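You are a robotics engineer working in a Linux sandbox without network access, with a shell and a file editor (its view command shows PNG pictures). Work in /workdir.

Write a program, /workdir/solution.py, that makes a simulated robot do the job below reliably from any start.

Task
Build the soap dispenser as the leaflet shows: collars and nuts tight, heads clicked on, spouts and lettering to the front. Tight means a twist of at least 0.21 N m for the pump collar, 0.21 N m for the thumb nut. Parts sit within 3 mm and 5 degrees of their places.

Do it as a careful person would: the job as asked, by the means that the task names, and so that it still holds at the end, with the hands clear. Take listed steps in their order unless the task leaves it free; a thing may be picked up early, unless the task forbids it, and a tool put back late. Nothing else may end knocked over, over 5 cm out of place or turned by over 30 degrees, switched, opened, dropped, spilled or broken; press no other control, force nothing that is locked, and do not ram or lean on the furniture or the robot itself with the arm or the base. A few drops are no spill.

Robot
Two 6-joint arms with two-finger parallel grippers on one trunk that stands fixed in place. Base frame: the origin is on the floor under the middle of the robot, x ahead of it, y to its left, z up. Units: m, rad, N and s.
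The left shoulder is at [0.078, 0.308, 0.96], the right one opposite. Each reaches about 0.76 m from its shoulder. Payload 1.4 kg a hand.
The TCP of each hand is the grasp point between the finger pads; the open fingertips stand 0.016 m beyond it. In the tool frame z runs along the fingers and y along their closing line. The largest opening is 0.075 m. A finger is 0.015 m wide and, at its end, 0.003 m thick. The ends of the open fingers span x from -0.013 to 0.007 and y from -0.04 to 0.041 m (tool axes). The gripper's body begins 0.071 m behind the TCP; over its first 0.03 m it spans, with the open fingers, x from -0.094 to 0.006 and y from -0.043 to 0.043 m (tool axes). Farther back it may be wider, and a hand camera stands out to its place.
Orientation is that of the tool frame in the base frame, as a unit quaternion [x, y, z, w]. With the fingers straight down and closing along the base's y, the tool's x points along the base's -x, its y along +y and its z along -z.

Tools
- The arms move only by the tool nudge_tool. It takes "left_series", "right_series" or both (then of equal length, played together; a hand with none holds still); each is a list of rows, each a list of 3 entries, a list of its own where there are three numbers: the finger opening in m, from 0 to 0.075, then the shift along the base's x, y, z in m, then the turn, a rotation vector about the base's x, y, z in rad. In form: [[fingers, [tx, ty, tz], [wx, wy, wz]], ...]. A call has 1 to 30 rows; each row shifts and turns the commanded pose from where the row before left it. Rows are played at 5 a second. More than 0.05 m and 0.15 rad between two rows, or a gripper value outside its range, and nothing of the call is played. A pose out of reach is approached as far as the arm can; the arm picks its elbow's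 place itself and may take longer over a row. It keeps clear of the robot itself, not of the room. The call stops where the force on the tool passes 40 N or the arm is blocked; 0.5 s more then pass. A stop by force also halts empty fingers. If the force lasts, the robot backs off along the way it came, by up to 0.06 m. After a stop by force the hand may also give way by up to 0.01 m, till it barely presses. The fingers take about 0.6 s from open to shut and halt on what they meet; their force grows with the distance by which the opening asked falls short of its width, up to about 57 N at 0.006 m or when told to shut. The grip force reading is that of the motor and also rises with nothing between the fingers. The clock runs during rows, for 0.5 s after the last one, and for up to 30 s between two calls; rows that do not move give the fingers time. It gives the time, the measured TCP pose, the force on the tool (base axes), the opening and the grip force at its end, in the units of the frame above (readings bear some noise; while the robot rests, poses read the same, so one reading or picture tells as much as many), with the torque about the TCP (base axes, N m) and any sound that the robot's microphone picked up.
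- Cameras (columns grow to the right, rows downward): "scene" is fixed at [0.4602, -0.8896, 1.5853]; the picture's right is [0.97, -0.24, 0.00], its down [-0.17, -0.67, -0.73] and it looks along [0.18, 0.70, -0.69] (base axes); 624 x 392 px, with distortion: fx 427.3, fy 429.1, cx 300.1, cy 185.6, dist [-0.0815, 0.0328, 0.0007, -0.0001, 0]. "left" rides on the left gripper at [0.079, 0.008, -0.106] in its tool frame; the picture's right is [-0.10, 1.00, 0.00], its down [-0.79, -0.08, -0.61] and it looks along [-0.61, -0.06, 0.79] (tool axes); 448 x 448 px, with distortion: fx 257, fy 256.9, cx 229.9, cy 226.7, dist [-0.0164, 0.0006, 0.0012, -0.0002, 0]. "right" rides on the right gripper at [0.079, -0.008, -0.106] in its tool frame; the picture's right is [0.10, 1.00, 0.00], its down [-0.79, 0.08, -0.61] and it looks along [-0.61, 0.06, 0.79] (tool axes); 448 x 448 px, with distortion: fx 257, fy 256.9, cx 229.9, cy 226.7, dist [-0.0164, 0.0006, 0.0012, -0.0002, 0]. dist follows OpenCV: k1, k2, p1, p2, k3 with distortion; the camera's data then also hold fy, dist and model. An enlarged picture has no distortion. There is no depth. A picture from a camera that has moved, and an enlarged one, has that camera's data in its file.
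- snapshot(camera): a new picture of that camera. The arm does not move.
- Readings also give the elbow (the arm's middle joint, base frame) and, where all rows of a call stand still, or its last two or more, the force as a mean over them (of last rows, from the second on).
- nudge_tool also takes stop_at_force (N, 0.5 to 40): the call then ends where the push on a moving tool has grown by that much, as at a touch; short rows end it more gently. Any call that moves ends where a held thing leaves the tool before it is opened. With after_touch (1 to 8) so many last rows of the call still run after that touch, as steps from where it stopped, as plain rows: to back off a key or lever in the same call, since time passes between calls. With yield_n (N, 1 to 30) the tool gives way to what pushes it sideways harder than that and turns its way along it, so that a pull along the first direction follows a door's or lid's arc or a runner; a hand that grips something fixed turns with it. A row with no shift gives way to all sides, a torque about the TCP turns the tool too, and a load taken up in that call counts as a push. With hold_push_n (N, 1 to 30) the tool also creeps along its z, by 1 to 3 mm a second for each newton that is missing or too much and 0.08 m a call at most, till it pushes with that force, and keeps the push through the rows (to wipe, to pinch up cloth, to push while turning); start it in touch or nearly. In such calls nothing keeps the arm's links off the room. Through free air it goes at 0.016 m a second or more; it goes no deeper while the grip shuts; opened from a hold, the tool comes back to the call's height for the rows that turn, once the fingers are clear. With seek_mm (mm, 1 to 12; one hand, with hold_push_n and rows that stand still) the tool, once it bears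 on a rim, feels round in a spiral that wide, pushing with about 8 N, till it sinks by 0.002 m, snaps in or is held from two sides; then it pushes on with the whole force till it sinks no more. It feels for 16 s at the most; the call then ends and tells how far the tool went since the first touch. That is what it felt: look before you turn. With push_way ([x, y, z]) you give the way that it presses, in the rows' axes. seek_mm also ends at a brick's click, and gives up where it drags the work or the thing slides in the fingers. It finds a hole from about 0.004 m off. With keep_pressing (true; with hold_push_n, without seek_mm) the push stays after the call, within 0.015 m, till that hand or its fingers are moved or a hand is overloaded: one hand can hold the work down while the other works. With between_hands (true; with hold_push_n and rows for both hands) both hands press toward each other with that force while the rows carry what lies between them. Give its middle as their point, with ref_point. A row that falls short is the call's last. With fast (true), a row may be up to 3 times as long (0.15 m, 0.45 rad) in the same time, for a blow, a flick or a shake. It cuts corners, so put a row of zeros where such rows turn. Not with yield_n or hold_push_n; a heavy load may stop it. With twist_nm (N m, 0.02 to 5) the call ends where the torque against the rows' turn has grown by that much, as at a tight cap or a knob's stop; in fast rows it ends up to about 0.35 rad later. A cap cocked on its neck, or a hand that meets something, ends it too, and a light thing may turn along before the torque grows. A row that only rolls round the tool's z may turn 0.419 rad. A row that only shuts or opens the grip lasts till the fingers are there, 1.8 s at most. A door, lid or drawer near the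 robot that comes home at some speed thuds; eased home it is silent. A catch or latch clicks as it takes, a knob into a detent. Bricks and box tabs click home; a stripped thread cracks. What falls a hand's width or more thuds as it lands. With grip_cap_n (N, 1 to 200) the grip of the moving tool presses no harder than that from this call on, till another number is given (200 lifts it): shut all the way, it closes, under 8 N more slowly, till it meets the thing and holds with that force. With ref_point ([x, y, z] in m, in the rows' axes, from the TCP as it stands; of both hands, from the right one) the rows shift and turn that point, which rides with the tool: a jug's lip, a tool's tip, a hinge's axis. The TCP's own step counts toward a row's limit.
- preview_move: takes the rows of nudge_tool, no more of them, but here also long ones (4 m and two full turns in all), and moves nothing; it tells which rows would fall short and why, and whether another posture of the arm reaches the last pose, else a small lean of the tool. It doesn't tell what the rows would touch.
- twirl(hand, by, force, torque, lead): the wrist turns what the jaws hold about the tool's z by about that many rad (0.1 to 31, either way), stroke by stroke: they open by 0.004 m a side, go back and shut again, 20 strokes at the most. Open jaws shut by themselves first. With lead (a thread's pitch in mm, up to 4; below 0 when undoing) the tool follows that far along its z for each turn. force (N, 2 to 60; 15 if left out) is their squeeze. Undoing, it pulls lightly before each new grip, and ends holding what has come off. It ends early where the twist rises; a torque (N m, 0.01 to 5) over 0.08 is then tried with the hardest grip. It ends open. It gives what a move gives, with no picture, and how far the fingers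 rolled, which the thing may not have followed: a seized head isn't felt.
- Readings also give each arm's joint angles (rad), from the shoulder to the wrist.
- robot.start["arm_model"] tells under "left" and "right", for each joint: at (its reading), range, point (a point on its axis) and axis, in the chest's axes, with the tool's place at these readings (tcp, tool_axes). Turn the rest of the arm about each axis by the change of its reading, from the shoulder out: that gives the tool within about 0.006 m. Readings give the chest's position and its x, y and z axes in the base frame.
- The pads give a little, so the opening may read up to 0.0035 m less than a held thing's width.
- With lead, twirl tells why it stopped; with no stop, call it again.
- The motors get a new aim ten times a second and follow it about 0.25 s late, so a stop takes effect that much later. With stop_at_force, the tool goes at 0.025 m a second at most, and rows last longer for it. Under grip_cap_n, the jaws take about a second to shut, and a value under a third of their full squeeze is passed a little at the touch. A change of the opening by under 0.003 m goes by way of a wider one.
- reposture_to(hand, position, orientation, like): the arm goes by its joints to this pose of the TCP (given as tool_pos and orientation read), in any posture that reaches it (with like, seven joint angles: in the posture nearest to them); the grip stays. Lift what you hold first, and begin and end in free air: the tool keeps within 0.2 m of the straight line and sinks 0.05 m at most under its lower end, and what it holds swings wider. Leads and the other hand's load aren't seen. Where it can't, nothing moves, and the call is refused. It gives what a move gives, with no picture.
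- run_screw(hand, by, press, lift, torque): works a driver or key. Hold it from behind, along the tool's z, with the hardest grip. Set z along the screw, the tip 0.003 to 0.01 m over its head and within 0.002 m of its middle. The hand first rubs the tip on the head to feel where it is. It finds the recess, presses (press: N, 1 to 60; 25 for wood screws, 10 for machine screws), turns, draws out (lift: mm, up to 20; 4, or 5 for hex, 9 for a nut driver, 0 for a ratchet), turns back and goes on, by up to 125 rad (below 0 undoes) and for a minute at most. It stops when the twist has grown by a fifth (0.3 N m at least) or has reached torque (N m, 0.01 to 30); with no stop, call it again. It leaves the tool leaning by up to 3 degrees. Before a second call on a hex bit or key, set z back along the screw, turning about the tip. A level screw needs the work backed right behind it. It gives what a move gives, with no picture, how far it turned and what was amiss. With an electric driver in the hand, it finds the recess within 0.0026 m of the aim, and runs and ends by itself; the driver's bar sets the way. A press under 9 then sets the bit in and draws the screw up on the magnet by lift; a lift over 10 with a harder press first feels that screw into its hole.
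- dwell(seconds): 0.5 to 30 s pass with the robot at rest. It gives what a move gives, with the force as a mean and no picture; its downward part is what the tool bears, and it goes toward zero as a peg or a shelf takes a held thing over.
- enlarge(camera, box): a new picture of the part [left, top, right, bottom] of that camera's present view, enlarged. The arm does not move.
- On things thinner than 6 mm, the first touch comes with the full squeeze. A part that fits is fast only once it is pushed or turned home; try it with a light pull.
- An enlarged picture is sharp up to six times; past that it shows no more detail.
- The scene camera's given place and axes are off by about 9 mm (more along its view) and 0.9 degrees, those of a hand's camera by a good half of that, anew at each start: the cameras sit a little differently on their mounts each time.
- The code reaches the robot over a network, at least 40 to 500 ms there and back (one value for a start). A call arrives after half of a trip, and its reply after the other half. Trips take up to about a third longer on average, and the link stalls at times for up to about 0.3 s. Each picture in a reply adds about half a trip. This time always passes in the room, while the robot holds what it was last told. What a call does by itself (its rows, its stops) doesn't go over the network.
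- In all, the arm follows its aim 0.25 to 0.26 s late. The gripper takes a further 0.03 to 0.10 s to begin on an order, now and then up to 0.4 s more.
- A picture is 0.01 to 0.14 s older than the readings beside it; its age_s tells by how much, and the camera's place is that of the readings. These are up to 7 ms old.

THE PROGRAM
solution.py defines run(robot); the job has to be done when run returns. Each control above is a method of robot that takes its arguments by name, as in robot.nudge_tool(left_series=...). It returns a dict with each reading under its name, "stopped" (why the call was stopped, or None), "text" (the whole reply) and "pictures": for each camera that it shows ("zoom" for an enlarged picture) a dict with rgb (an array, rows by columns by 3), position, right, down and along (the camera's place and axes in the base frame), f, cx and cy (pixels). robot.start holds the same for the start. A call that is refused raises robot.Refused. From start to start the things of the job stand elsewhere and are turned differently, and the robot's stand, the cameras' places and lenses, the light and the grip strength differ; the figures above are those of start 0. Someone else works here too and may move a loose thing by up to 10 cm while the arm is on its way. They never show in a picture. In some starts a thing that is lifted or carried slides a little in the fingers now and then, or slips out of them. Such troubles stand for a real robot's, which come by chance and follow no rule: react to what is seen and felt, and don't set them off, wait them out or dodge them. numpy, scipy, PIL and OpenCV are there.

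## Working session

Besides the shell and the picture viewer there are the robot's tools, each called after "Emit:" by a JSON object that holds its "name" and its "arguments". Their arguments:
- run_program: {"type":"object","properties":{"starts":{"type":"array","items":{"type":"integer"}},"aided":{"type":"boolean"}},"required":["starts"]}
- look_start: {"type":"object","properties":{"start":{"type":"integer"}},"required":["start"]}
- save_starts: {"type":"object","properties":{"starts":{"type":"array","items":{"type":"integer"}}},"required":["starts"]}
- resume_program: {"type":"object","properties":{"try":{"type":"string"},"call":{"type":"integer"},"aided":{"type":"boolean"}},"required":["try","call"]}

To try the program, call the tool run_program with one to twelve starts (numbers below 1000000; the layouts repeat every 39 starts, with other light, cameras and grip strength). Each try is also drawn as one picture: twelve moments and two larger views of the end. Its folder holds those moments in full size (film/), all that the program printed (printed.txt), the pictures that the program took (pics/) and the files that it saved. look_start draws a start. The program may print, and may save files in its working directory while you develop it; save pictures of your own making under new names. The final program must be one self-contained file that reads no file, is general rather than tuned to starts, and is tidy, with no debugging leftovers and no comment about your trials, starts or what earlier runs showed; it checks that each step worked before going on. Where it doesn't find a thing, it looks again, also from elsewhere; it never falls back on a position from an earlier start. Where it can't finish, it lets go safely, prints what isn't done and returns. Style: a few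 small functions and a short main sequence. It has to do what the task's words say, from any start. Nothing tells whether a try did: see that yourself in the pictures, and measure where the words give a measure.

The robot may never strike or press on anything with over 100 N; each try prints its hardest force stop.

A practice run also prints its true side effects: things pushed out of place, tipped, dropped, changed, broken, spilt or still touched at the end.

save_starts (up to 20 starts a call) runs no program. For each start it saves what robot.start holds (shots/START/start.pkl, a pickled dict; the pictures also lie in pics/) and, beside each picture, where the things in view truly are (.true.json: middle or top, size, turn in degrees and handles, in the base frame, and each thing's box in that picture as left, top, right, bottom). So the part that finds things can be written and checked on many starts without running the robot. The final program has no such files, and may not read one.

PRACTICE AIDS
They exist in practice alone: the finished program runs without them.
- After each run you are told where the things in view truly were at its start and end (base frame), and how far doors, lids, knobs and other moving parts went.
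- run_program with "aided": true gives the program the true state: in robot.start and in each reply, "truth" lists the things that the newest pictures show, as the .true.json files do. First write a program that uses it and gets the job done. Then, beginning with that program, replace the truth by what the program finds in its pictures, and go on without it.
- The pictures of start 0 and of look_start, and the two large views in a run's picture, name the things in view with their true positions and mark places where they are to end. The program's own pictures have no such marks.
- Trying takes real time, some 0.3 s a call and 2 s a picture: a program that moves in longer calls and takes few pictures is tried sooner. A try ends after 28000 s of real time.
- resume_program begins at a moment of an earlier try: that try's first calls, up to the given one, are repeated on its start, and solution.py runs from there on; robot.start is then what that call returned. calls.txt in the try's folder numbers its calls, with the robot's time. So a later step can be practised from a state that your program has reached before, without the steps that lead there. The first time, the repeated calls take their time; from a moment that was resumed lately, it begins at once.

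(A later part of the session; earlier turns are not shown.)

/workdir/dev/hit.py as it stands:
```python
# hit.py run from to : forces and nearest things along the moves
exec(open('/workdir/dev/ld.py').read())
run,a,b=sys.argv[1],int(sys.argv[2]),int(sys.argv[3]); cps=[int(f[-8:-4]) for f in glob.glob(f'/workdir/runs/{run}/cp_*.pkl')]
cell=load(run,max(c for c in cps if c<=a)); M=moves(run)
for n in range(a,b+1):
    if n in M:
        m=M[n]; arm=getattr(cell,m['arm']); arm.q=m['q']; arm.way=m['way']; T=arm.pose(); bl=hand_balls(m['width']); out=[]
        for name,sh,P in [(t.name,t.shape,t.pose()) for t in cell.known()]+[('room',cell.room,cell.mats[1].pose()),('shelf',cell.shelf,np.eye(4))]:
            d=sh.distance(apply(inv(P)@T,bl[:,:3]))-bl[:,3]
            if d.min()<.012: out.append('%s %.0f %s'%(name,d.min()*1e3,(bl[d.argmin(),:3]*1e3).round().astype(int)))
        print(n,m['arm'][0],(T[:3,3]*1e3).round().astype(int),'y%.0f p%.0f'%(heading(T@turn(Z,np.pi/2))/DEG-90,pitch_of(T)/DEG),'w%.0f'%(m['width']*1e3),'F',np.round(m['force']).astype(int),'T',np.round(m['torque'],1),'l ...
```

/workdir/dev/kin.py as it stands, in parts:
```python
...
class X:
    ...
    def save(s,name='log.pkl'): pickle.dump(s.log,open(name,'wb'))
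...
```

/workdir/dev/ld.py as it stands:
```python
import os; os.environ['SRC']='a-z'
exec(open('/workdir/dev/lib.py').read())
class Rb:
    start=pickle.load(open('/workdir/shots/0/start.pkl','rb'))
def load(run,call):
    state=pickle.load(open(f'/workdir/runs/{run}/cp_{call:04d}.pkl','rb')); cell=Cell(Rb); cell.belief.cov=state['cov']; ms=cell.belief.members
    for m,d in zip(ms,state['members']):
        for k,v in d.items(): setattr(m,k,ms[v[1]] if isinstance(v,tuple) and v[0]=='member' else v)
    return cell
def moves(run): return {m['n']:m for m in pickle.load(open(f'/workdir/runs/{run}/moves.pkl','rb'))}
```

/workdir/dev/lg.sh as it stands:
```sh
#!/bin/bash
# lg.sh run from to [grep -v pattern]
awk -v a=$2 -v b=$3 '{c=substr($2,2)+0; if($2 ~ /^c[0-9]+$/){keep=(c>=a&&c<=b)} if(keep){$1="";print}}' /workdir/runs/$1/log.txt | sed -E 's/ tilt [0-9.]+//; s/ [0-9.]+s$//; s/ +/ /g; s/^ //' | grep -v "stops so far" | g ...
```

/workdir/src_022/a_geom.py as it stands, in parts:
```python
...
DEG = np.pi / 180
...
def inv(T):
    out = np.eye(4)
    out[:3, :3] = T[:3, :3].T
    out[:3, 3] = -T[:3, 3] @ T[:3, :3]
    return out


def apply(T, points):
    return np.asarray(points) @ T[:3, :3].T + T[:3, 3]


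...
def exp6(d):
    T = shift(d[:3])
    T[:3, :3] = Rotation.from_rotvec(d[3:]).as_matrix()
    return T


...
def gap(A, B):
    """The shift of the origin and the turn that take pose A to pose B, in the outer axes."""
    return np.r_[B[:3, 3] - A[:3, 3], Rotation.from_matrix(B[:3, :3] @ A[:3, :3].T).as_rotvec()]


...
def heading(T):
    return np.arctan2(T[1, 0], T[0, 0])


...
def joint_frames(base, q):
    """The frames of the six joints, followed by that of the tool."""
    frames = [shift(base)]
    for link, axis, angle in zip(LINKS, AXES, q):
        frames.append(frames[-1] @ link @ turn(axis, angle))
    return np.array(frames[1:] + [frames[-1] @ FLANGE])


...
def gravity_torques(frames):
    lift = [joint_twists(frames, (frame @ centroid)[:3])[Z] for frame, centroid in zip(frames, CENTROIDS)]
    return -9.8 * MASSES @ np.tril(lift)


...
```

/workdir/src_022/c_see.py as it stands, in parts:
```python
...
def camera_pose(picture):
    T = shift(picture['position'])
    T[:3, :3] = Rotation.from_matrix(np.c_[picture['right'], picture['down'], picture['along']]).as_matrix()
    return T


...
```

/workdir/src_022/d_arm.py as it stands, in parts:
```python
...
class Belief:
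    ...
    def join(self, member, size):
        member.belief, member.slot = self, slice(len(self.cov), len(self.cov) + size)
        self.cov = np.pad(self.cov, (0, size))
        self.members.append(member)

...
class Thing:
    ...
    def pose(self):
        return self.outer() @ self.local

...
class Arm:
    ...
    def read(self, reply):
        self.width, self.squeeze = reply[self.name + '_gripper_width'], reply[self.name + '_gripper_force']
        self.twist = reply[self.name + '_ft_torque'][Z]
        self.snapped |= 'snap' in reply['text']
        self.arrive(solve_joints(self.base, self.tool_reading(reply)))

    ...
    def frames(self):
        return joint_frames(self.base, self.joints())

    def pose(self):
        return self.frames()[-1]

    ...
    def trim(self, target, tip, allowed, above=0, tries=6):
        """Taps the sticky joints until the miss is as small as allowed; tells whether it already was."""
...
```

```bash
cd /workdir; cat > dev/t2.py <<'E'
exec(open('/workdir/dev/ld.py').read())
M=moves(sys.argv[1]); arm=sys.argv[2]; base=np.array([.06,.3 if arm=='left' else -.3,.96]); last=-99
acc=[]
for n,m in M.items():
    if m['arm']==arm:
        d=gap(joint_frames(base,m['q'])[-1],joint_frames(base,m['q']+m['lag'])[-1]); acc.append(d)
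        if len(acc)==int(sys.argv[3]): print(n,(np.median(acc,0)*1e3).round().astype(int),'sag',(m['sag']*1e3).round().astype(int)); acc=[]
E
python3 dev/t2.py 022_start42 left 15; grep -n '   >' runs/022_start42/log.txt | cut -c1-300 | head -30
```

```text
61 [ 1  0 -2 -4 -9 -6] sag [ 0 -5  0 -1 -1 -3]
107 [-2  0  1  7 -3  0] sag [ 2 -8  6 -3  0 -1]
134 [ 0  1  1  0 -4 -3] sag [ 4 -7  2 -2 -1 -3]
152 [ -2   5 -13  24  20   0] sag [ 4 -7  2 -2 -1 -3]
177 [ 1  0  2 -2 -5 -1] sag [ 4 -7  1 -2  1 -2]
194 [ -1   4 -10  20  12   3] sag [ 4 -7  1 -2  1 -2]
215 [ -2   5 -11  22  15   2] sag [ 3 -6  1 -3  0 -3]
239 [ 1  1  2  1 -6  0] sag [ 3 -7  1 -3  2 -1]
254 [ -3   4 -10  20  18   2] sag [ 3 -7  1 -3  2 -1]
282 [ 3  2  2 -1 -5  3] sag [ 6 -5  2 -4  1 -2]
300 [  0   4 -15  24  17   3] sag [ 6 -5  2 -4  1 -2]
323 [  2   1   4   3 -11   1] sag [ 4 -5 -2  0 -2 -4]
352 [ 1  1  0  1 -6 -1] sag [ 2  1 -7  1 -4 -2]
373 [ 0  0  0  2 -1  0] sag [ 0 -5 -9  7  2  1]
397 [ 2  0  7 -1 -6  1] sag [  1 -11 -13  12   2  -1]
416 [ 2  0  7 -1 -5  3] sag [  1 -11 -13  12   2  -1]
438 [ 0  1  2 14  8  1] sag [ -1 -10 -19  18   4  -4]
455 [ 0  0  8  3 12 -6] sag [ -3 -16 -13  18   3  -4]
480 [ 3  1 12  8 -9 -7] sag [ -1 -20 -17  20   3  -9]
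497 [ 2 -2 10  3 -6  1] sag [ -1 -20 -17  20   3  -9]
516 [ 2 -2  9  8 -5  0] sag [ -1 -20 -17  20   3  -9]
535 [ 1 -1  8  9  4 -3] sag [ -1 -20 -17  20   3  -9]
764 [ 0  0 11  8 -5 -6] sag [ -4   8 -20  20   4  -3]
781 [ 0 -1  5  9  7 -7] sag [ -2   5 -20  20   6  -6]
797 [ 0  0  5  7  5 -7] sag [ -2   4 -20  20   6  -7]
814 [ 0  0  7  8  4 -9] sag [ -1   5 -20  20   7  -8]
831 [ 14   2  28   8 -61  14] sag [ 10   1 -20  20  19   4]
873 [  2  -4   9   7  -7 -12] sag [-12  14 -20  20  10   3]
917 [  2  -2   9   9  -2 -14] sag [-15   5 -20  20   7   6]
961 [ 3 -4  8  9 -6 -7] sag [ -8  20 -20  20   6   0]
1007 [  1  -3   9  10  -7 -11] sag [-15   3 -20  20   9   6]
1049 [  1  -4   9   7   1 -15] sag [-10  20 -20  20   8   0]
1095 [ 1 -3  9 10 -7 -9] sag [-16   5 -20  20  10   6]
1141 [  1  -2  11   7   0 -13] sag [-16  15 -20  20  10   5]
1183 [ 0 -3 10 10 -6 -9] sag [-13  10 -20  20   9   4]
1229 [ 3 -4  9  6 -2 -9] sag [-14  16 -20  20   8   4]
1275 [ 1 -5  9 10 -9 -3] sag [-17  10 -20  20   8   6]
1317 [  1  -4  10   9   0 -15] sag [-11  17 -20  20   7   1]
322: 614.4 c330    > the left forearm leant on something, up to 10 N
323: 614.4 c330    > stops so far: 1
324: 614.4 c330    > stopped in row 18 (left hand): the arm was blocked; the commanded pose is now the measured one
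329: 615.5 c331    > stops so far: 1
331: 616.6 c332    > stops so far: 1
332: 617.9 c333    > stops so far: 1
336: 625.0 c334    > stops so far: 1
338: 628.1 c336    > stops so far: 1
339: 629.3 c337    > stops so far: 1
341: 630.3 c338    > the left forearm leant on something, up to 10 N
342: 630.3 c338    > stops so far: 2
343: 630.3 c338    > stopped in row 2 (left hand): the arm was blocked; the commanded pose is now the measured one
348: 631.4 c339    > stops so far: 2
350: 632.9 c340    > the left forearm leant on something, up to 13 N
351: 632.9 c340    > stops so far: 3
352: 632.9 c340    > stopped in row 4 (left hand): the arm was blocked; the commanded pose is now the measured one
356: 634.0 c341    > stops so far: 3
358: 635.1 c342    > stops so far: 3
359: 636.2 c343    > stops so far: 3
364: 641.7 c344    > the left forearm leant on something, up to 12 N
365: 641.7 c344    > stops so far: 4
366: 641.7 c344    > stopped in row 3 (left hand): the arm was blocked; the commanded pose is now the measured one
371: 642.8 c345    > stops so far: 4
373: 643.9 c346    > stops so far: 4
374: 644.8 c347    > stops so far: 4
378: 650.6 c348    > stops so far: 4
380: 653.5 c350    > stops so far: 4
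381: 654.6 c351    > stops so far: 4
382: 655.7 c352    > stops so far: 4
383: 656.9 c353    > stops so far: 4
```

```bash
cd /workdir; ls shots | tr '\n' ' '; ls shots/3 shots/3/pics; python3 - <<'E'
import json,glob
for s in (3,):
    for f in glob.glob(f'shots/{s}/**/*scene*.true.json',recursive=True):
        d=json.load(open(f))
        for t in (d if isinstance(d,list) else d.get('things',d)): print({k:v for k,v in t.items() if k not in('box',)})
E
dev/lg.sh 022_start42 300 348 '^c[0-9]+ fit' 200; python3 dev/hit.py 022_start42 326 345
```

```text
0 1 10 11 12 13 14 15 16 17 18 19 2 3 4 5 6 7 8 9 shots/3:
pics
start.pkl

shots/3/pics:
000_left.json
000_left.png
000_left.true.json
000_right.json
000_right.png
000_right.true.json
000_scene.json
000_scene.png
000_scene.true.json
{'name': 'dispenser bracket', 'centre': [0.511, -0.041, 0.818], 'size': [0.276, 0.074, 0.136], 'yaw': -118.0, 'tilt': 0, 'foot_top_z': [0.75, 0.886]}
{'name': 'shampoo plate', 'centre': [0.484, 0.282, 0.773], 'size': [0.044, 0.004, 0.03], 'yaw': -86.0, 'tilt': 0, 'foot_top_z': [0.758, 0.788]}
{'name': 'shampoo refill', 'centre': [0.599, 0.517, 0.771], 'size': [0.048, 0.042, 0.124], 'yaw': 150.0, 'tilt': 90, 'foot_top_z': [0.75, 0.792]}
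{'name': 'pump insert', 'centre': [0.595, -0.273, 0.831], 'size': [0.023, 0.023, 0.139], 'yaw': -90.0, 'tilt': 0, 'foot_top_z': [0.762, 0.901]}
{'name': 'conditioner plate', 'centre': [0.49, 0.192, 0.773], 'size': [0.044, 0.004, 0.03], 'yaw': -86.0, 'tilt': 0, 'foot_top_z': [0.758, 0.788]}
{'name': 'conditioner refill', 'centre': [0.68, 0.386, 0.774], 'size': [0.048, 0.042, 0.124], 'yaw': -171.0, 'tilt': 90, 'foot_top_z': [0.75, 0.798]}
{'name': 'pump insert', 'centre': [0.595, -0.335, 0.831], 'size': [0.023, 0.023, 0.139], 'yaw': -90.0, 'tilt': 0, 'foot_top_z': [0.762, 0.901]}
{'name': 'body wash plate', 'centre': [0.478, 0.372, 0.773], 'size': [0.044, 0.004, 0.03], 'yaw': -86.0, 'tilt': 0, 'foot_top_z': [0.758, 0.788]}
{'name': 'body wash refill', 'centre': [0.536, 0.21, 0.82], 'size': [0.048, 0.042, 0.124], 'yaw': 123.0, 'tilt': 0, 'foot_top_z': [0.758, 0.882]}
{'name': 'pump insert', 'centre': [0.595, -0.397, 0.831], 'size': [0.023, 0.023, 0.139], 'yaw': -90.0, 'tilt': 0, 'foot_top_z': [0.762, 0.901]}
{'name': 'lock bar', 'centre': [0.41, 0.277, 0.77], 'size': [0.276, 0.046, 0.008], 'yaw': -86.0, 'tilt': 0, 'foot_top_z': [0.766, 0.774]}
{'name': 'pump collar', 'centre': [0.528, -0.265, 0.766], 'size': [0.031, 0.031, 0.017], 'yaw': -90.0, 'tilt': 0, 'foot_top_z': [0.758, 0.775]}
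{'name': 'pump head', 'centre': [0.457, -0.265, 0.768], 'size': [0.024, 0.05, 0.02], 'yaw': -90.0, 'tilt': 0, 'foot_top_z': [0.758, 0.778]}
{'name': 'pump collar', 'centre': [0.528, -0.335, 0.766], 'size': [0.031, 0.031, 0.017], 'yaw': -90.0, 'tilt': 0, 'foot_top_z': [0.758, 0.775]}
{'name': 'pump head', 'centre': [0.457, -0.335, 0.768], 'size': [0.024, 0.05, 0.02], 'yaw': -90.0, 'tilt': 0, 'foot_top_z': [0.758, 0.778]}
{'name': 'pump collar', 'centre': [0.528, -0.405, 0.766], 'size': [0.031, 0.031, 0.017], 'yaw': -90.0, 'tilt': 0, 'foot_top_z': [0.758, 0.775]}
c301 grip 61.1 -> 61.1 0N
c304 SEAT orange refill True (0.3 0.2 -0.4 | 0.0 0.5 0.3) sd [0.4 0.4 0.5] true [404. -81. 817.] yaw 87
c304 CHECKPOINT orange refill
c304 plan purple refill left w42 z88 yaw 8 pitch 42 slack 0.33 -> yaw -40 pitch 42 slack 0.56 (348.7 580.9 774.1 | 83.7 39.0 39.0)
c304 pick left purple refill
c315 trim 6 (-2.43 -3.75 -4.40 | -0.22 0.56 -0.04) -> (-4.96 -1.39 -11.47 | 0.97 0.72 0.86)
c315 TROUBLE in pick the fingers do not get around the purple refill
c315 FAILED purple refill : the fingers do not get around the purple refill
c315 recover
c315 withdraw left
c317 grip 75.0 -> 75.1 0N
c318 withdraw right
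c320 grip 49.8 -> 50.1 0N
c320 plan purple refill left w42 z62 yaw 8 pitch 42 slack 0.67 -> yaw -40 pitch 42 slack 0.47 (348.6 580.9 774.1 | 83.7 39.0 39.0)
c320 pick left purple refill
c326 trim 2 (-1.47 -1.28 -1.98 | 0.09 0.34 0.21) -> (0.55 -0.19 -1.40 | 0.71 -0.14 0.54)
c327 grip 0.0 -> 41.2 50N
c329 set_down left
c330 STOPPED stopped in row 18 (left hand): the arm was blocked; the commanded pose is now the measured one
c330 > the left forearm leant on something, up to 10 N
c330 > stopped in row 18 (left hand): the arm was blocked; the commanded pose is now the measured one
c330 TROUBLE in set_down the left arm was stopped: stopped in row 18 (left hand): the arm was blocked; the commanded pose is now the measured one
c330 FAILED purple refill : the left arm was stopped: stopped in row 18 (left hand): the arm was blocked; the commanded pose is now the measured one
c330 recover
c330 withdraw left
c331 withdraw right
c333 grip 62.1 -> 61.9 0N
c333 plan purple refill left w41 z62 yaw -39 pitch 41 slack 0.24 -> yaw -40 pitch 42 slack 0.46 (348.6 580.9 774.1 | 83.7 39.0 39.0)
c333 set_down left
c338 STOPPED stopped in row 2 (left hand): the arm was blocked; the commanded pose is now the measured one
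c338 > the left forearm leant on something, up to 10 N
c338 > stopped in row 2 (left hand): the arm was blocked; the commanded pose is now the measured one
c338 TROUBLE in set_down the left arm was stopped: stopped in row 2 (left hand): the arm was blocked; the commanded pose is now the measured one
c338 FAILED purple refill : the left arm was stopped: stopped in row 2 (left hand): the arm was blocked; the commanded pose is now the measured one
c338 recover
c338 withdraw left
c340 STOPPED stopped in row 4 (left hand): the arm was blocked; the commanded pose is now the measured one
c340 > the left forearm leant on something, up to 13 N
c340 > stopped in row 4 (left hand): the arm was blocked; the commanded pose is now the measured one
c340 TROUBLE in withdraw the left arm was stopped: stopped in row 4 (left hand): the arm was blocked; the commanded pose is now the measured one
c340 recover
c340 withdraw left
c341 withdraw right
c343 grip 73.9 -> 73.9 0N
c343 plan purple refill left w41 z62 yaw -40 pitch 42 slack 0.46 -> yaw -40 pitch 42 slack 0.46 (348.6 580.9 774.1 | 83.7 39.0 39.0)
c343 set_down left
c344 STOPPED stopped in row 3 (left hand): the arm was blocked; the commanded pose is now the measured one
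c344 > the left forearm leant on something, up to 12 N
c344 > stopped in row 3 (left hand): the arm was blocked; the commanded pose is now the measured one
c344 TROUBLE in set_down the left arm was stopped: stopped in row 3 (left hand): the arm was blocked; the commanded pose is now the measured one
c344 FAILED purple refill : the left arm was stopped: stopped in row 3 (left hand): the arm was blocked; the commanded pose is now the measured one
c344 recover
c344 withdraw left
c345 withdraw right
c347 grip 75.0 -> 73.9 0N
c347 plan purple refill left w41 z62 yaw -40 pitch 41 slack 0.46 -> yaw -40 pitch 42 slack 0.46 (348.6 580.9 774.1 | 83.7 39.0 39.0)
c347 set_down left
326 l [672 378 780] y8 p41 w68 F [-2  0  0] T [ 0.  0. -0.] lag [ 4 -4  1 -6 -3 -4] 
327 l [672 378 780] y8 p41 w41 F [4 0 0] T [0.  0.1 0. ] lag [ 4 -2 -3 -2 -3 -4] purple refill -1 [  3 -25 -13]
328 l [672 379 803] y8 p41 w41 F [ 0 -1 -4] T [ 0.  -0.1  0. ] lag [  3 -42 -12   5  -2  -3] purple refill -2 [  5 -22  14]
331 l [382 548 950] y-39 p41 w41 F [ 0 -1 -1] T [0. 0. 0.] lag [  3  -7  13 -16  -3  -2] 
332 r [ 270 -341 1072] y-0 p15 w50 F [-1  0 -2] T [ 0. -0.  0.] lag [ 3 -2 -6  3 -2 -9] 
333 r [ 270 -341 1072] y-0 p15 w62 F [-2 -1 -2] T [ 0. -0.  0.] lag [ 3 -2 -5  2 -2 -9] 
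334 l [388 548 815] y-40 p41 w41 F [0 1 2] T [ 0.   0.1 -0. ] lag [-10  56  -6  -4 -20   2] 
336 l [391 549 794] y-40 p42 w41 F [-2 -1  2] T [ 0.1  0.1 -0.1] lag [-10  52  -8 -14 -20  14] 
337 l [389 551 794] y-40 p42 w41 F [ 0 -2  0] T [0. 0. 0.] lag [-3 36 -9  2 -4 -3] 
339 l [389 551 794] y-40 p42 w41 F [0 0 0] T [-0. -0. -0.] lag [  2   3 -10   5  -4  -4] 
341 l [389 549 814] y-40 p42 w41 F [-1 -2  1] T [-0.  0.  0.] lag [ 2  1 -7  2 -3 -3] 
342 r [ 270 -341 1072] y-0 p16 w62 F [0 0 0] T [ 0. -0.  0.] lag [-1  1 -6  5  3 -6] 
343 r [ 270 -341 1072] y-0 p16 w74 F [ 0 -1  0] T [ 0. -0. -0.] lag [ 0  1 -6  5  2 -6] 
345 l [389 549 812] y-40 p41 w41 F [-1 -2 -1] T [ 0. -0.  0.] lag [ 1  1 -7  1 -3 -2] 
```

View /workdir/runs/022_start42/film.png

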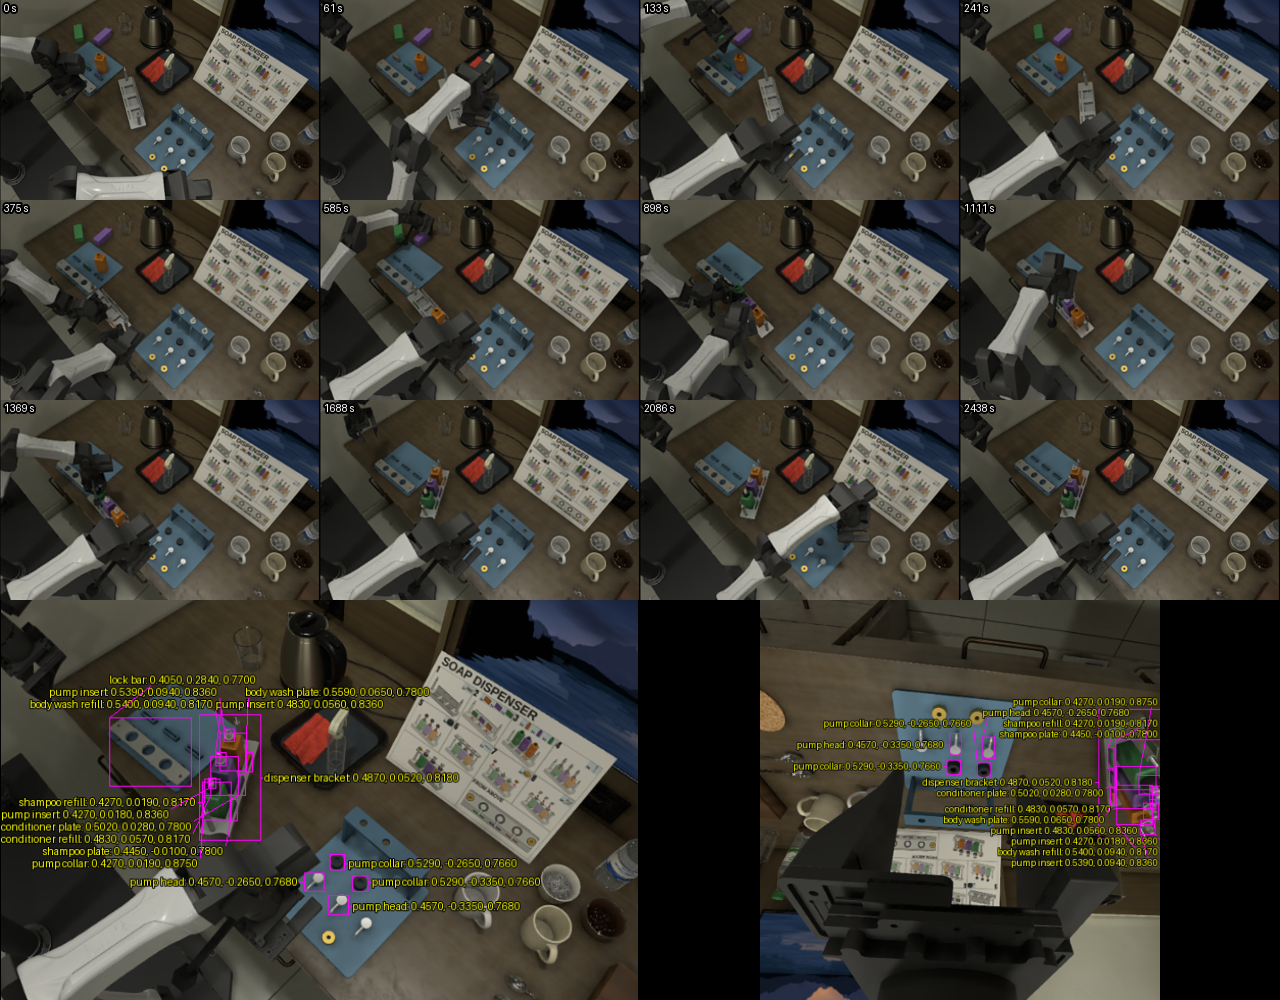

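```bash
cd /workdir; python3 - <<'E'
import cv2,numpy as np,json
ims=[]
for s in (3,0,8,16):
    im=cv2.imread(f'shots/{s}/pics/000_scene.png'); im=np.clip(255*(im/255)**.6,0,255).astype(np.uint8)
    a=cv2.resize(im[:200,:240],None,fx=2.24,fy=2.24,interpolation=cv2.INTER_CUBIC)
    b=cv2.imread(f'shots/{s}/pics/000_left.png'); b=np.clip(255*(b/255)**.6,0,255).astype(np.uint8)[::-1,::-1]
    ims.append(np.hstack([a[:448],b]))
cv2.imwrite('dev/v.png',np.vstack([np.hstack(ims[:2]),np.hstack(ims[2:])]))
E
```

```text
(no output)
```

View /workdir/dev/v.png

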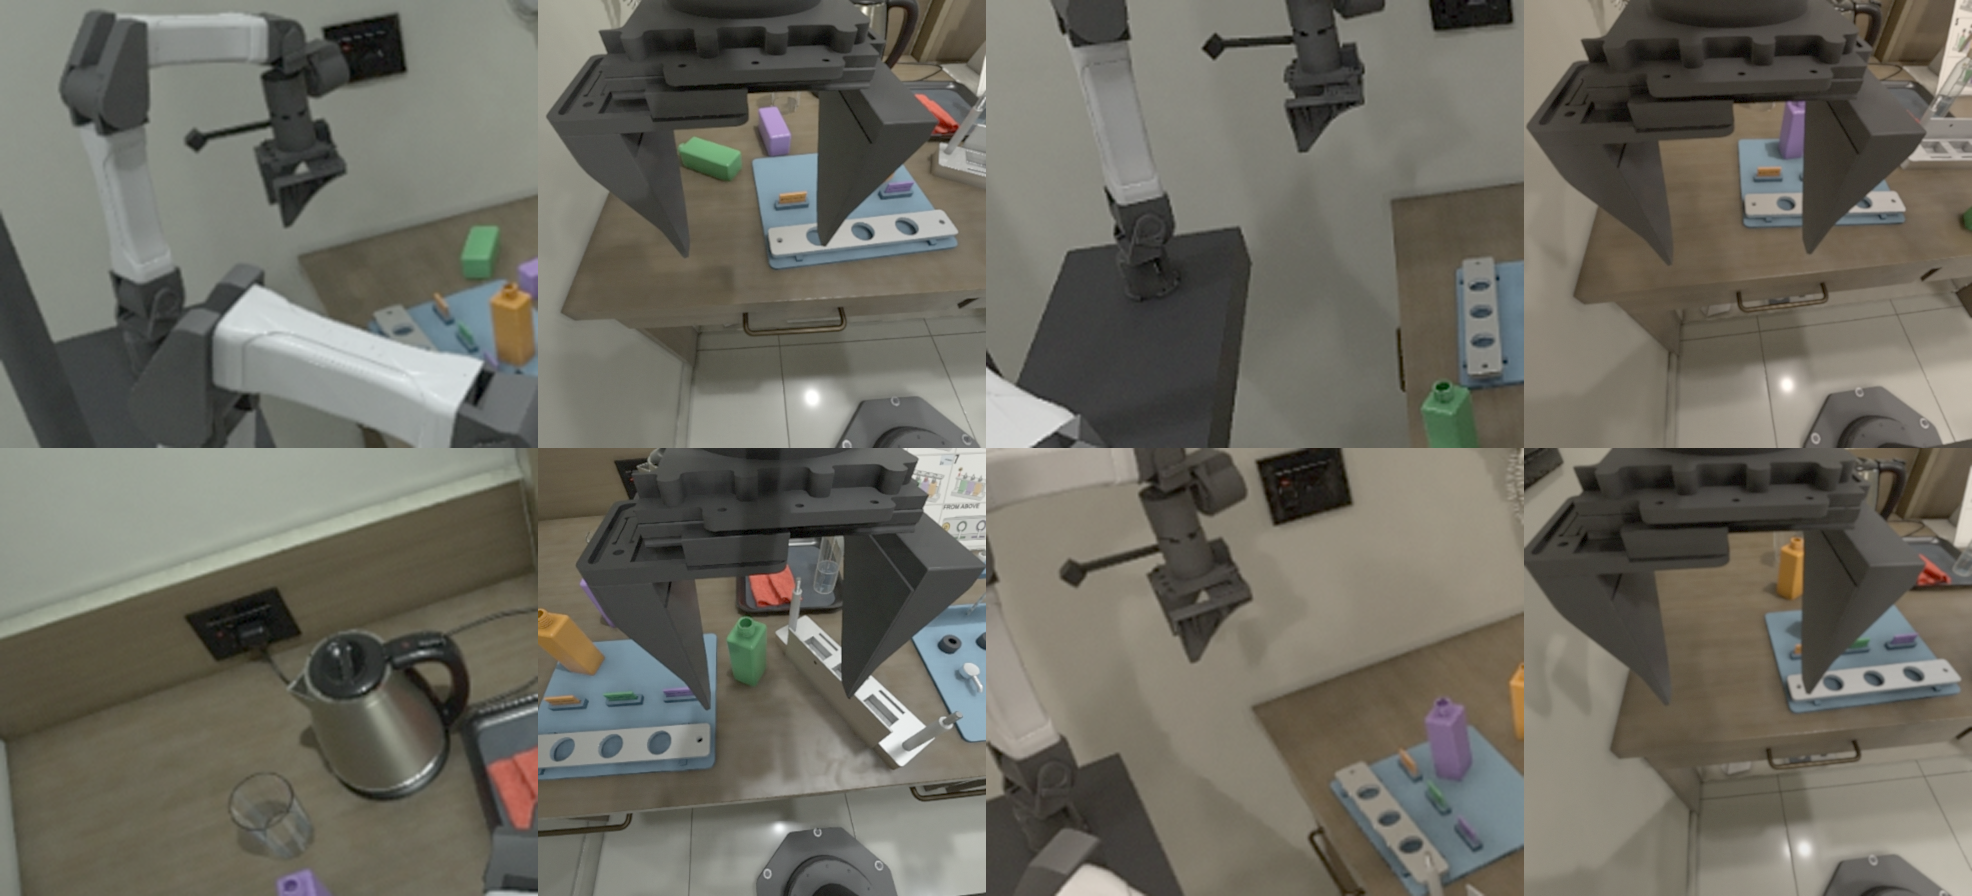

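```bash
cd /workdir; cat > dev/t.py <<'E'
exec(open('/workdir/dev/ld.py').read())
import json
for s,px,rack in (3,[(134,114),(240,87)],(.595,-.335)),(16,[(119.6,115.6),(240,74.5)],(.645,-.435)),(0,[(181,89),(240,82)],(.645,-.385)):
    d=json.load(open(f'shots/{s}/pics/000_scene.json')); K=np.array([[d['f'],0,d['cx']],[0,d['fy'],d['cy']],[0,0,1]])
    u=cv2.undistortPoints(np.array(px,float)[:,None],K,np.array(d['dist']))[:,0]; T=camera_pose(d); r=np.c_[u,np.ones(2)]@T[:3,:3].T
    p=T[:3,3]+r*((.75-T[2,3])/r[:,2])[:,None]; print(s,(p[:,:2]-rack)*1e3, p[:,:2]*1e3)
cell=load('022_start42',304); M=moves('022_start42'); arm=cell.left; print(cell.mats[1].pose()[:3,3], heading(cell.mats[1].pose())/DEG)
for n in 331,334,337,339,341,345:
    arm.q=M[n]['q']; print(n,arm.q,(arm.frames()[:,:3,3]*1e3).round().astype(int).tolist())
E
python3 dev/t.py; sed -n '/^330 /,/^346 /p' runs/022_start42/calls.txt | cut -c1-150
```

```text
3 [[-259.69 1032.23]
 [ 187.56 1041.33]] [[335.31 697.23]
 [782.56 706.33]]
16 [[-259.7  1053.23]
 [ 254.22 1035.85]] [[385.3  618.23]
 [899.22 600.85]]
0 [[-277.79  976.85]
 [ -53.23  970.64]] [[367.21 591.85]
 [591.77 585.64]]
[ 0.59 -0.34  0.76] -0.6144845717356607
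331 [ 0.86  0.5  -0.2  -0.31 -0.74 -1.55] [[60, 300, 960], [73, 315, 960], [156, 408, 1192], [324, 597, 1177], [325, 598, 1103], [325, 598, 1103], [382, 548, 949]]
334 [ 0.85  0.65  0.13 -0.81 -0.74 -1.56] [[60, 300, 960], [73, 315, 960], [180, 433, 1171], [325, 593, 1041], [328, 596, 967], [328, 596, 967], [387, 547, 813]]
337 [ 0.85  0.7   0.13 -0.86 -0.74 -1.56] [[60, 300, 960], [73, 315, 960], [187, 441, 1162], [327, 597, 1021], [329, 599, 947], [329, 599, 947], [388, 551, 793]]
339 [ 0.85  0.71  0.13 -0.86 -0.75 -1.56] [[60, 300, 960], [73, 315, 960], [187, 442, 1162], [327, 597, 1021], [329, 599, 947], [329, 599, 947], [388, 550, 793]]
341 [ 0.85  0.67  0.09 -0.78 -0.75 -1.56] [[60, 300, 960], [73, 315, 960], [182, 436, 1168], [329, 598, 1041], [330, 599, 967], [330, 599, 967], [389, 549, 814]]
345 [ 0.85  0.67  0.1  -0.79 -0.74 -1.56] [[60, 300, 960], [73, 315, 960], [183, 436, 1167], [329, 597, 1039], [331, 599, 965], [331, 599, 965], [389, 548, 811]]
330 614.4 s nudge_tool
331 615.5 s nudge_tool
332 616.6 s nudge_tool
333 617.9 s nudge_tool
334 625.0 s nudge_tool
335 625.2 s enlarge
336 628.1 s nudge_tool
337 629.3 s nudge_tool
338 630.3 s nudge_tool
339 631.4 s nudge_tool
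340 632.9 s nudge_tool
341 634.0 s nudge_tool
342 635.1 s nudge_tool
343 636.2 s nudge_tool
344 641.7 s nudge_tool
345 642.8 s nudge_tool
346 643.9 s nudge_tool
```

```bash
cd /workdir; cat > dev/t.py <<'E'
exec(open('/workdir/dev/lib.py').read())
import json
from scipy.optimize import least_squares
for s,px,rack in (3,[(134,114),(240,87)],(.595,-.335)),(16,[(119.6,115.6),(240,74.5)],(.645,-.435)),(0,[(181,89),(240,82)],(.645,-.385)):
    d=json.load(open(f'shots/{s}/pics/000_scene.json')); K=np.array([[d['f'],0,d['cx']],[0,d['fy'],d['cy']],[0,0,1]])
    tr=json.load(open(f'shots/{s}/pics/000_scene.true.json')); tr=tr if isinstance(tr,list) else tr['things']
    tr=[t for t in tr if 'bracket' not in t['name'] and 'bar' not in t['name']]
    und=lambda px:cv2.undistortPoints(np.array(px,float)[:,None],K,np.array(d['dist']))[:,0]
    P=np.array([t['centre'] for t in tr]); U=und([((t['box'][0]+t['box'][2])/2,(t['box'][1]+t['box'][3])/2) for t in tr]); T0=camera_pose(d)
    def res(x):
        q=apply(inv(T0@exp6(x)),P); return np.r_[((q[:,:2]/q[:,2:]-U)*d['f']).ravel(),x[:3]/.01,x[3:]/.015]
    x=least_squares(res,np.zeros(6),loss='soft_l1').x; T=T0@exp6(x); r=np.c_[und(px),np.ones(2)]@T[:3,:3].T
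    p=T[:3,3]+r*((.75-T[2,3])/r[:,2])[:,None]; print(s,len(tr),abs(res(x)).mean(),x*1e3,((p[:,:2]-rack)*1e3).tolist())
E
python3 dev/t.py; python3 - <<'E'
import pickle
d=pickle.load(open('/workdir/shots/0/start.pkl','rb')); print(d['arm_model']['left']); print(d['text'][:1500])
E
```

```text
{'at': [-0.42132, 0.11292, 0.0, 1.64183, 1.40272, 1.58441, -0.40666], 'range': [[-2.58309, 3.01942], [-1.53589, 2.05949], [0.0, 0.0], [0.03491, 3.05433], [-1.53589, 1.53589], [0.03491, 3.10669], [-2.05949, 2.05949]], 'point': [[0.06, 0.3, -0.0409], [0.0783, 0.3082, 0.0], [0.0783, 0.3082, 0.0], [0.1054, 0.3203, 0.2623], [0.3352, 0.4233, 0.2765], [0.3702, 0.439, 0.2019], [0.3334, 0.4231, 0.1672]], 'axis': [[0.0, 0.0, -1.0], [-0.409, 0.9126, 0.0], [0.0, 0.0, 0.0], [-0.409, 0.9126, 0.0], [-0.409, 0.9126, 0.0], [0.9124, 0.4089, -0.0158], [0.02, -0.006, 0.9998]], 'slides': [False, False, False, False, False, False, False], 'tcp': [0.2868, 0.4232, 0.0371], 'tool_axes': [[-0.9997, -0.0146, 0.0199], [-0.0145, 0.9999, 0.0063], [-0.02, 0.006, -0.9998]]}
time: 0.0
left_tool_pos: [0.2867, 0.4231, 0.9973]
left_orientation: [-0.007, 1.0, 0.003, -0.01]
left_force: [0.7, 0.3, -0.3]
left_ft_torque: [-0.02, 0.0, 0.0]
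left_gripper_width: 0.0747
left_gripper_force: 0.0
left_joint angles: [-0.421, 0.113, 0.0, 1.642, 1.403, 1.585, -0.407]
left_elbow: [0.1059, 0.3192, 1.2199]
right_tool_pos: [0.2299, -0.5, 0.9766]
right_orientation: [0.009, 1.0, -0.004, -0.007]
right_force: [-0.1, -0.6, 0.4]
right_ft_torque: [0.0, -0.02, 0.0]
right_gripper_width: 0.0752
right_gripper_force: 0.0
right_joint angles: [-0.745, 0.086, 0.0, 1.752, 1.311, 1.585, -0.728]
right_elbow: [0.0908, -0.3272, 1.2259]
chest position: [-0.0, 0.0, 0.9601]
chest axes: [[1.0, -0.0002, 0.0], [0.0002, 1.0, 0.0], [0.0, 0.0, 1.0]]Traceback (most recent call last):
  File "/workdir/dev/t.py", line 9, in <module>
    P=np.array([t['centre'] for t in tr]); U=und([((t['box'][0]+t['box'][2])/2,(t['box'][1]+t['box'][3])/2) for t in tr]); T0=camera_pose(d)
                                                    ~^^^^^^^
KeyError: 'box'
```

```bash
cd /workdir; head -c 300 shots/3/pics/000_scene.true.json; echo; tail -c 600 shots/3/pics/000_scene.true.json
```

```text
{"time_s": 0.0, "things": [{"name": "dispenser bracket", "centre": [0.511, -0.041, 0.818], "size": [0.276, 0.074, 0.136], "yaw": -118.0, "tilt": 0, "foot_top_z": [0.75, 0.886], "box": [245, 145, 268, 204]}, {"name": "shampoo plate", "centre": [0.484, 0.282, 0.773], "size": [0.044, 0.004, 0.03], "yaw
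w": -90.0, "tilt": 0, "foot_top_z": [0.758, 0.778], "box": [263, 251, 280, 262]}, {"name": "pump collar", "centre": [0.528, -0.335, 0.766], "size": [0.031, 0.031, 0.017], "yaw": -90.0, "tilt": 0, "foot_top_z": [0.758, 0.775], "box": [302, 260, 314, 273]}, {"name": "pump head", "centre": [0.457, -0.335, 0.768], "size": [0.024, 0.05, 0.02], "yaw": -90.0, "tilt": 0, "foot_top_z": [0.758, 0.778], "box": [274, 268, 292, 280]}, {"name": "pump collar", "centre": [0.528, -0.405, 0.766], "size": [0.031, 0.031, 0.017], "yaw": -90.0, "tilt": 0, "foot_top_z": [0.758, 0.775], "box": [315, 278, 328, 292]}]}
```

```bash
cd /workdir; sed -i "s/tr=\[t for t in tr if /tr=[t for t in tr if 'box' in t and /" dev/t.py; python3 dev/t.py
```

```text
3 13 0.5374448355322718 [  0.11  14.02 -15.35   3.08  -0.29   1.81] [[-266.6434957609096, 1025.69798566118], [182.79950812078016, 1034.5493601122425]]
16 14 0.61454520420135 [ -5.98   7.98   8.26   3.27   3.29 -17.1 ] [[-269.8150430408569, 1026.6800288417278], [239.9131569237567, 1025.4213080625175]]
0 13 0.9499268557560552 [ 0.49  5.88  7.55 21.93  1.66  5.77] [[-269.7186820839044, 1039.8840894860123], [-38.647960069547736, 1033.0309262884518]]
```

```bash
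cd /workdir; cat > dev/mv.py <<'E'
# mv.py run from to : joint steps, lags and tool steps
exec(open('/workdir/dev/ld.py').read())
M=moves(sys.argv[1]); prev={}
for n in range(int(sys.argv[2]),int(sys.argv[3])+1):
    if n in M:
        m=M[n]; base=np.array([.06,.3 if m['arm']=='left' else -.3,.96]); p=prev.get(m['arm'],m['q']); prev[m['arm']]=m['q']; I=lambda v:str((v*1e3).round().astype(int))
        print(n,m['arm'][0],m['q'].round(2),'dq',I(m['q']-p),'lag',I(m['lag']),'sag',I(m['sag']),'step',I(gap(joint_frames(base,p)[-1],joint_frames(base,m['q'])[-1])[:3]),'F',np.round(m['force']).astype(int))
E
python3 dev/mv.py 022_start42 304 316; python3 dev/mv.py 022_start43 1288 1301;  dev/lg.sh 022_start43 1280 1301 '^c[0-9]+ fit' 200
```

```text
306 l [ 0.14  1.07 -0.64 -1.15  0.   -0.01] dq [0 0 0 0 0 0] lag [ -4  34  -4 -13   5   7] sag [ 6 -5  2 -4  1 -2] step [0 0 0] F [-2  0  2]
308 l [ 0.14  1.26 -0.83 -1.17 -0.   -0.03] dq [   0  194 -191  -16   -4  -13] lag [ -7  29 -13 -18  -2 -13] sag [ 5 -4 -4 -1 -2 -4] step [ 22   3 -46] F [-12  -2   2]
310 l [ 0.15  1.28 -0.85 -1.14 -0.03 -0.03] dq [  6  14 -27  33 -26  -1] lag [  0 -12  13 -19   5  -4] sag [ 5 -4 -4 -1 -2 -4] step [-2 -1 -3] F [-7 -1  0]
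311 l [ 0.15  1.28 -0.88 -1.13 -0.04 -0.03] dq [  1   1 -28   9 -15   1] lag [  4  -5  24 -13   2  -5] sag [ 5 -4 -4 -1 -2 -4] step [ 5 -1  9] F [-7 -1  0]
312 l [ 0.15  1.31 -0.9  -1.09 -0.02 -0.03] dq [ -1  36 -18  38  24  -2] lag [  1 -29  14 -27  -7  -2] sag [ 5 -4 -4 -1 -2 -4] step [-10   2 -20] F [ 2  0 -2]
313 l [ 0.14  1.28 -0.9  -1.12 -0.02 -0.03] dq [ -2 -38   3 -27   0   0] lag [ 1 18 -7 14 -1 -4] sag [ 5 -4 -4 -1 -2 -4] step [12  0 26] F [1 0 0]
314 l [ 0.15  1.3  -0.88 -1.1  -0.04 -0.03] dq [  1  23  17  15 -23   1] lag [  4 -10 -21  -3   8  -5] sag [ 5 -4 -4 -1 -2 -4] step [-11  -5 -23] F [11  1 -2]
315 l [ 0.15  1.27 -0.88 -1.13 -0.03 -0.03] dq [  0 -28  -1 -28   9  -1] lag [ 5 14 -3  9 -4 -2] sag [ 5 -4 -4 -1 -2 -4] step [11  3 21] F [ 0 -1  0]
316 l [ 0.15  1.28 -0.89 -1.12 -0.03 -0.03] dq [  0   4 -10   8   1   2] lag [ 5 -8  6 -9 -2 -5] sag [ 5 -4 -4 -1 -2 -4] step [0 0 0] F [-4 -2 -1]
1288 r [ 0.77  0.23  0.19 -1.06 -0.06 -0.09] dq [0 0 0 0 0 0] lag [  7 -24 -28  17 -14  -3] sag [ 4 -6 -4  2 -3  2] step [0 0 0] F [ 1 -1 -3]
1290 r [-0.19 -0.22  0.08 -0.11  0.08  0.22] dq [-959 -456 -112  954  139  302] lag [  0 -18 -15  14  12   4] sag [ 4 -6 -4  2 -3  2] step [-108 -336  116] F [ 1  1 -3]
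1291 l [-0.73  0.76 -0.62 -0.06  0.29  1.85] dq [0 0 0 0 0 0] lag [ -2  51 -31  -8  30  16] sag [ -2   3  19 -20  -2   2] step [0 0 0] F [-7  7 -3]
1293 l [-0.71  0.76 -0.46 -0.19  0.3   1.86] dq [  26   -1  161 -127    8    5] lag [  3  44  -1 -32  31 -13] sag [  1   9  13 -20   3   2] step [  3  14 -40] F [ 0 -2  2]
1295 l [-0.71  0.75 -0.46 -0.22  0.3   1.86] dq [  0 -10   6 -30  -4   3] lag [ -1  12   3 -16   8   0] sag [  1   9  13 -20   3   2] step [ 4 -5  3] F [ 4 -4  1]
1296 l [-0.71  0.74 -0.44 -0.22  0.3   1.86] dq [ 0 -3 18 -5  1  0] lag [  1   9  -5 -21   9   2] sag [  1   9  13 -20   3   2] step [-2  2 -3] F [ 5 -4  2]
1297 l [-0.71  0.72 -0.42 -0.24  0.3   1.86] dq [ -1 -26  23 -19   2   0] lag [  2  24  -9 -18   8   2] sag [  1   9  13 -20   3   2] step [0 0 5] F [0 0 0]
1298 l [-0.71  0.71 -0.39 -0.27  0.3   1.86] dq [ -1  -4  27 -26   3  -1] lag [  1  14 -13 -13   9   3] sag [  1   9  13 -20   3   2] step [ 0  0 -5] F [ 4 -4  2]
1299 l [-0.71  0.67 -0.35 -0.3   0.31  1.86] dq [  3 -39  40 -30   4   0] lag [ -2  40 -30  -5   6  -2] sag [  1   9  13 -20   3   2] step [1 2 6] F [ 2 -3  2]
1300 l [-0.71  0.67 -0.32 -0.33  0.3   1.86] dq [ -1  -1  28 -30  -7  -1] lag [  0  15 -15 -14  10  -2] sag [  1   9  13 -20   3   2] step [-1 -1 -7] F [ 4 -4  1]
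1301 l [-0.71  0.67 -0.3  -0.33  0.3   1.86] dq [-2 -1 19  0  1  3] lag [  2  10  -6 -20   2  -1] sag [  1   9  13 -20   3   2] step [-4  3 -4] F [ 3 -4 -1]
c1282 sink 5.7 2 False 5 moved (0.41 -0.30 -0.79 | 0.04 0.01 -0.10) F [-3.0, -1.7, 4.7] T [0.0, 0.06, -0.02]
c1284 SEAT collar 2 True (0.7 0.5 10.2 | -0.3 0.4 0.3) sd [0.3 0.2 0.2] true [401. 16. 885.] yaw -62
c1284 let_go right
c1286 grip 43.7 -> 43.7 0N
c1289 SEAT collar 2 True (-0.0 -0.0 10.2 | -0.0 -0.1 0.1) sd [0.4 0.3 0.4] true [400. 15. 884.] yaw -62
c1289 screw_down collar 2
c1300 trim 6 (6.53 -4.33 3.69 | -0.27 -1.55 -0.38) -> (5.06 -3.43 4.60 | 2.68 1.78 -0.39)
c1300 TROUBLE in screw_down the fingers do not get around the collar 2
c1300 FAILED collar 2 : the fingers do not get around the collar 2
c1300 recover
c1300 withdraw left
```

```bash
cd /workdir; cat > dev/t.py <<'E'
exec(open('/workdir/dev/ld.py').read())
import re
rows=[]
for d in sorted(glob.glob('/workdir/runs/02[0-2]_*')):
    run=d.split('/')[-1]
    try: M=moves(run)
    except Exception: continue
    L=open(d+'/log.txt').read().split('\n'); bad={}
    for l in L:
        m=re.search(r' c(\d+) .*the (left|right) arm was stopped',l)
        if m: bad.setdefault(m[2],int(m[1]))
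    for l in L:
        m=re.search(r' c(\d+) +trim (\d+)',l)
        if m:
            e,k=int(m[1]),int(m[2])
            for n in range(e-k+1,e+1):
                a=M[n]; 
                if n>bad.get(a['arm'],1e9): continue
                p=next(M[j] for j in range(n-1,0,-1) if j in M and M[j]['arm']==a['arm'])
                base=np.array([.06,.3 if a['arm']=='left' else -.3,.96]); tau=abs(gravity_torques(joint_frames(base,p['q'])))
                rows.append(np.r_[a['q']+a['lag']-p['q']-a['sag'],a['q']-p['q'],tau,n-(e-k+1),p['way']])
R=np.array(rows); np.save('/tmp/trim.npy',R); print(len(R))
for j in range(6):
    s,d,t=R[:,j]*1e3,R[:,6+j]*1e3,R[:,12+j]; first=R[:,18]==0
    for lo,hi in (0,.3),(.3,2),(2,4),(4,8),(8,14),(14,25),(25,99):
        out=[]
        for nm,sel in ('+',s>0),('-',s<0):
          for tn,ts in (('lo',t<np.median(t)),('hi',t>=np.median(t))) if j in(1,2,3) else (('',t>-1),):
            k=sel&ts&(abs(s)>=lo)&(abs(s)<hi)&first
            if k.sum()>3: out.append('%s%s n%3d ask %4.1f got %5.1f sd %4.1f'%(nm,tn,k.sum(),abs(s[k]).mean(),(d*np.sign(s))[k].mean(),(d*np.sign(s)-abs(s))[k].std()))
        if out: print(j,lo,' | '.join(out))
    if j in(1,2,3): print('  median load',np.median(t),np.percentile(t,[5,95]))
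E
python3 dev/t.py
```

```text
1524
0 0 + n 39 ask  0.1 got   0.5 sd  1.8 | - n 27 ask  0.1 got  -0.2 sd  1.9
0 0.3 + n114 ask  1.0 got   0.5 sd  1.8 | - n143 ask  1.0 got   0.3 sd  1.4
0 2 + n 23 ask  2.6 got   1.3 sd  1.2 | - n 33 ask  2.6 got   0.8 sd  1.7
0 4 - n 10 ask  5.3 got   2.5 sd  2.2
1 0 +lo n  7 ask  0.2 got  -0.1 sd  1.8 | -hi n  4 ask  0.0 got   0.2 sd  1.7
1 0.3 +lo n 44 ask  1.3 got   0.6 sd  1.8 | +hi n 11 ask  1.4 got   1.5 sd  3.4 | -lo n 10 ask  0.9 got   0.3 sd  1.0 | -hi n  8 ask  1.1 got   0.6 sd  3.5
1 2 +lo n 40 ask  2.9 got   1.9 sd  2.7 | +hi n 28 ask  3.1 got   1.4 sd  2.4 | -hi n  6 ask  2.8 got   1.1 sd  2.5
1 4 +lo n 73 ask  5.7 got   4.9 sd  4.2 | +hi n 50 ask  5.7 got   2.4 sd  5.1 | -hi n  6 ask  5.1 got  -0.7 sd  1.9
1 8 +lo n 36 ask 10.4 got  10.2 sd  5.7 | +hi n 49 ask 10.6 got   3.1 sd  5.1
1 14 +lo n  6 ask 16.4 got  11.8 sd  8.1 | +hi n  7 ask 16.1 got   8.3 sd  5.6
  median load 10.559206725857903 [ 6.98 12.8 ]
2 0 +lo n 12 ask  0.1 got   1.8 sd  2.3 | +hi n  8 ask  0.0 got   2.9 sd  6.0 | -lo n  9 ask  0.1 got  -1.2 sd  1.9
2 0.3 +lo n 23 ask  1.0 got  -1.9 sd  7.8 | +hi n 12 ask  1.0 got   3.4 sd  3.9 | -lo n 42 ask  1.1 got   2.4 sd  7.0 | -hi n 44 ask  1.0 got  -1.7 sd  3.5
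2 2 +lo n 18 ask  3.1 got   0.8 sd  5.0 | +hi n  6 ask  2.9 got   4.8 sd  2.8 | -lo n 32 ask  2.9 got   1.6 sd  2.0 | -hi n 38 ask  3.0 got  -0.1 sd  3.9
2 4 +lo n  7 ask  5.6 got   4.2 sd  5.6 | +hi n  5 ask  6.3 got   8.6 sd  3.1 | -lo n 35 ask  5.0 got   3.3 sd  3.9 | -hi n 56 ask  5.6 got   2.3 sd  4.6
2 8 +lo n  7 ask  9.7 got   2.5 sd  4.4 | -lo n 12 ask 10.3 got   3.4 sd  3.4 | -hi n 13 ask 10.1 got   5.4 sd 10.0
2 14 -hi n  7 ask 19.6 got   6.4 sd  5.6
  median load 5.650045333009431 [4.63 6.13]
3 0 +lo n  4 ask  0.2 got  -2.0 sd  4.4
3 0.3 +lo n 11 ask  1.2 got   0.2 sd  2.0 | +hi n 17 ask  1.0 got   0.3 sd  2.8 | -lo n 17 ask  1.1 got   0.4 sd  4.7 | -hi n 24 ask  1.2 got   1.8 sd  3.2
3 2 +lo n  4 ask  2.9 got   2.8 sd  4.1 | +hi n 17 ask  3.0 got   2.0 sd  2.7 | -lo n 16 ask  3.0 got   0.6 sd  5.6 | -hi n 20 ask  3.0 got   3.9 sd  3.9
3 4 +lo n 12 ask  5.8 got   3.0 sd  7.6 | +hi n 30 ask  5.8 got   6.4 sd  3.8 | -lo n 35 ask  6.3 got   2.1 sd  6.7 | -hi n 30 ask  6.0 got   6.8 sd  5.1
3 8 +lo n 13 ask 11.2 got  12.1 sd  7.4 | +hi n 16 ask 11.1 got  11.3 sd  4.9 | -lo n 35 ask 10.6 got   2.1 sd  6.0 | -hi n 20 ask 10.2 got   9.7 sd  6.7
3 14 +lo n  8 ask 16.4 got  23.1 sd  8.7 | -lo n 27 ask 18.1 got   7.6 sd 11.0 | -hi n 22 ask 18.9 got  15.3 sd  9.7
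3 25 -hi n  8 ask 34.7 got  29.7 sd  4.9
  median load 0.6410304329124823 [0.29 1.17]
4 0 + n 11 ask  0.1 got   0.3 sd  1.5 | - n 13 ask  0.1 got  -0.2 sd  2.0
4 0.3 + n 68 ask  1.1 got   0.4 sd  1.9 | - n 48 ask  1.1 got   0.5 sd  1.5
4 2 + n 41 ask  2.9 got   2.3 sd  2.1 | - n 33 ask  2.7 got   1.2 sd  2.0
4 4 + n 58 ask  5.6 got   3.5 sd  3.0 | - n 41 ask  6.1 got   4.6 sd  3.3
4 8 + n 27 ask  9.6 got   5.9 sd  4.8 | - n 36 ask 10.1 got   9.7 sd  3.7
4 14 + n  4 ask 17.3 got  18.9 sd  4.2 | - n 15 ask 18.5 got  17.8 sd  7.6
5 0 + n 30 ask  0.1 got  -0.1 sd  1.7 | - n 28 ask  0.1 got  -0.4 sd  0.9
5 0.3 + n103 ask  1.0 got   0.4 sd  1.4 | - n109 ask  1.0 got   0.6 sd  1.5
5 2 + n 51 ask  2.8 got   0.9 sd  2.0 | - n 20 ask  2.9 got   2.6 sd  1.7
5 4 + n 27 ask  5.8 got   3.7 sd  2.5 | - n 12 ask  4.7 got   3.1 sd  2.4
5 8 + n  7 ask  9.6 got   7.4 sd  3.8 | - n  4 ask  9.4 got   6.9 sd  3.8
```

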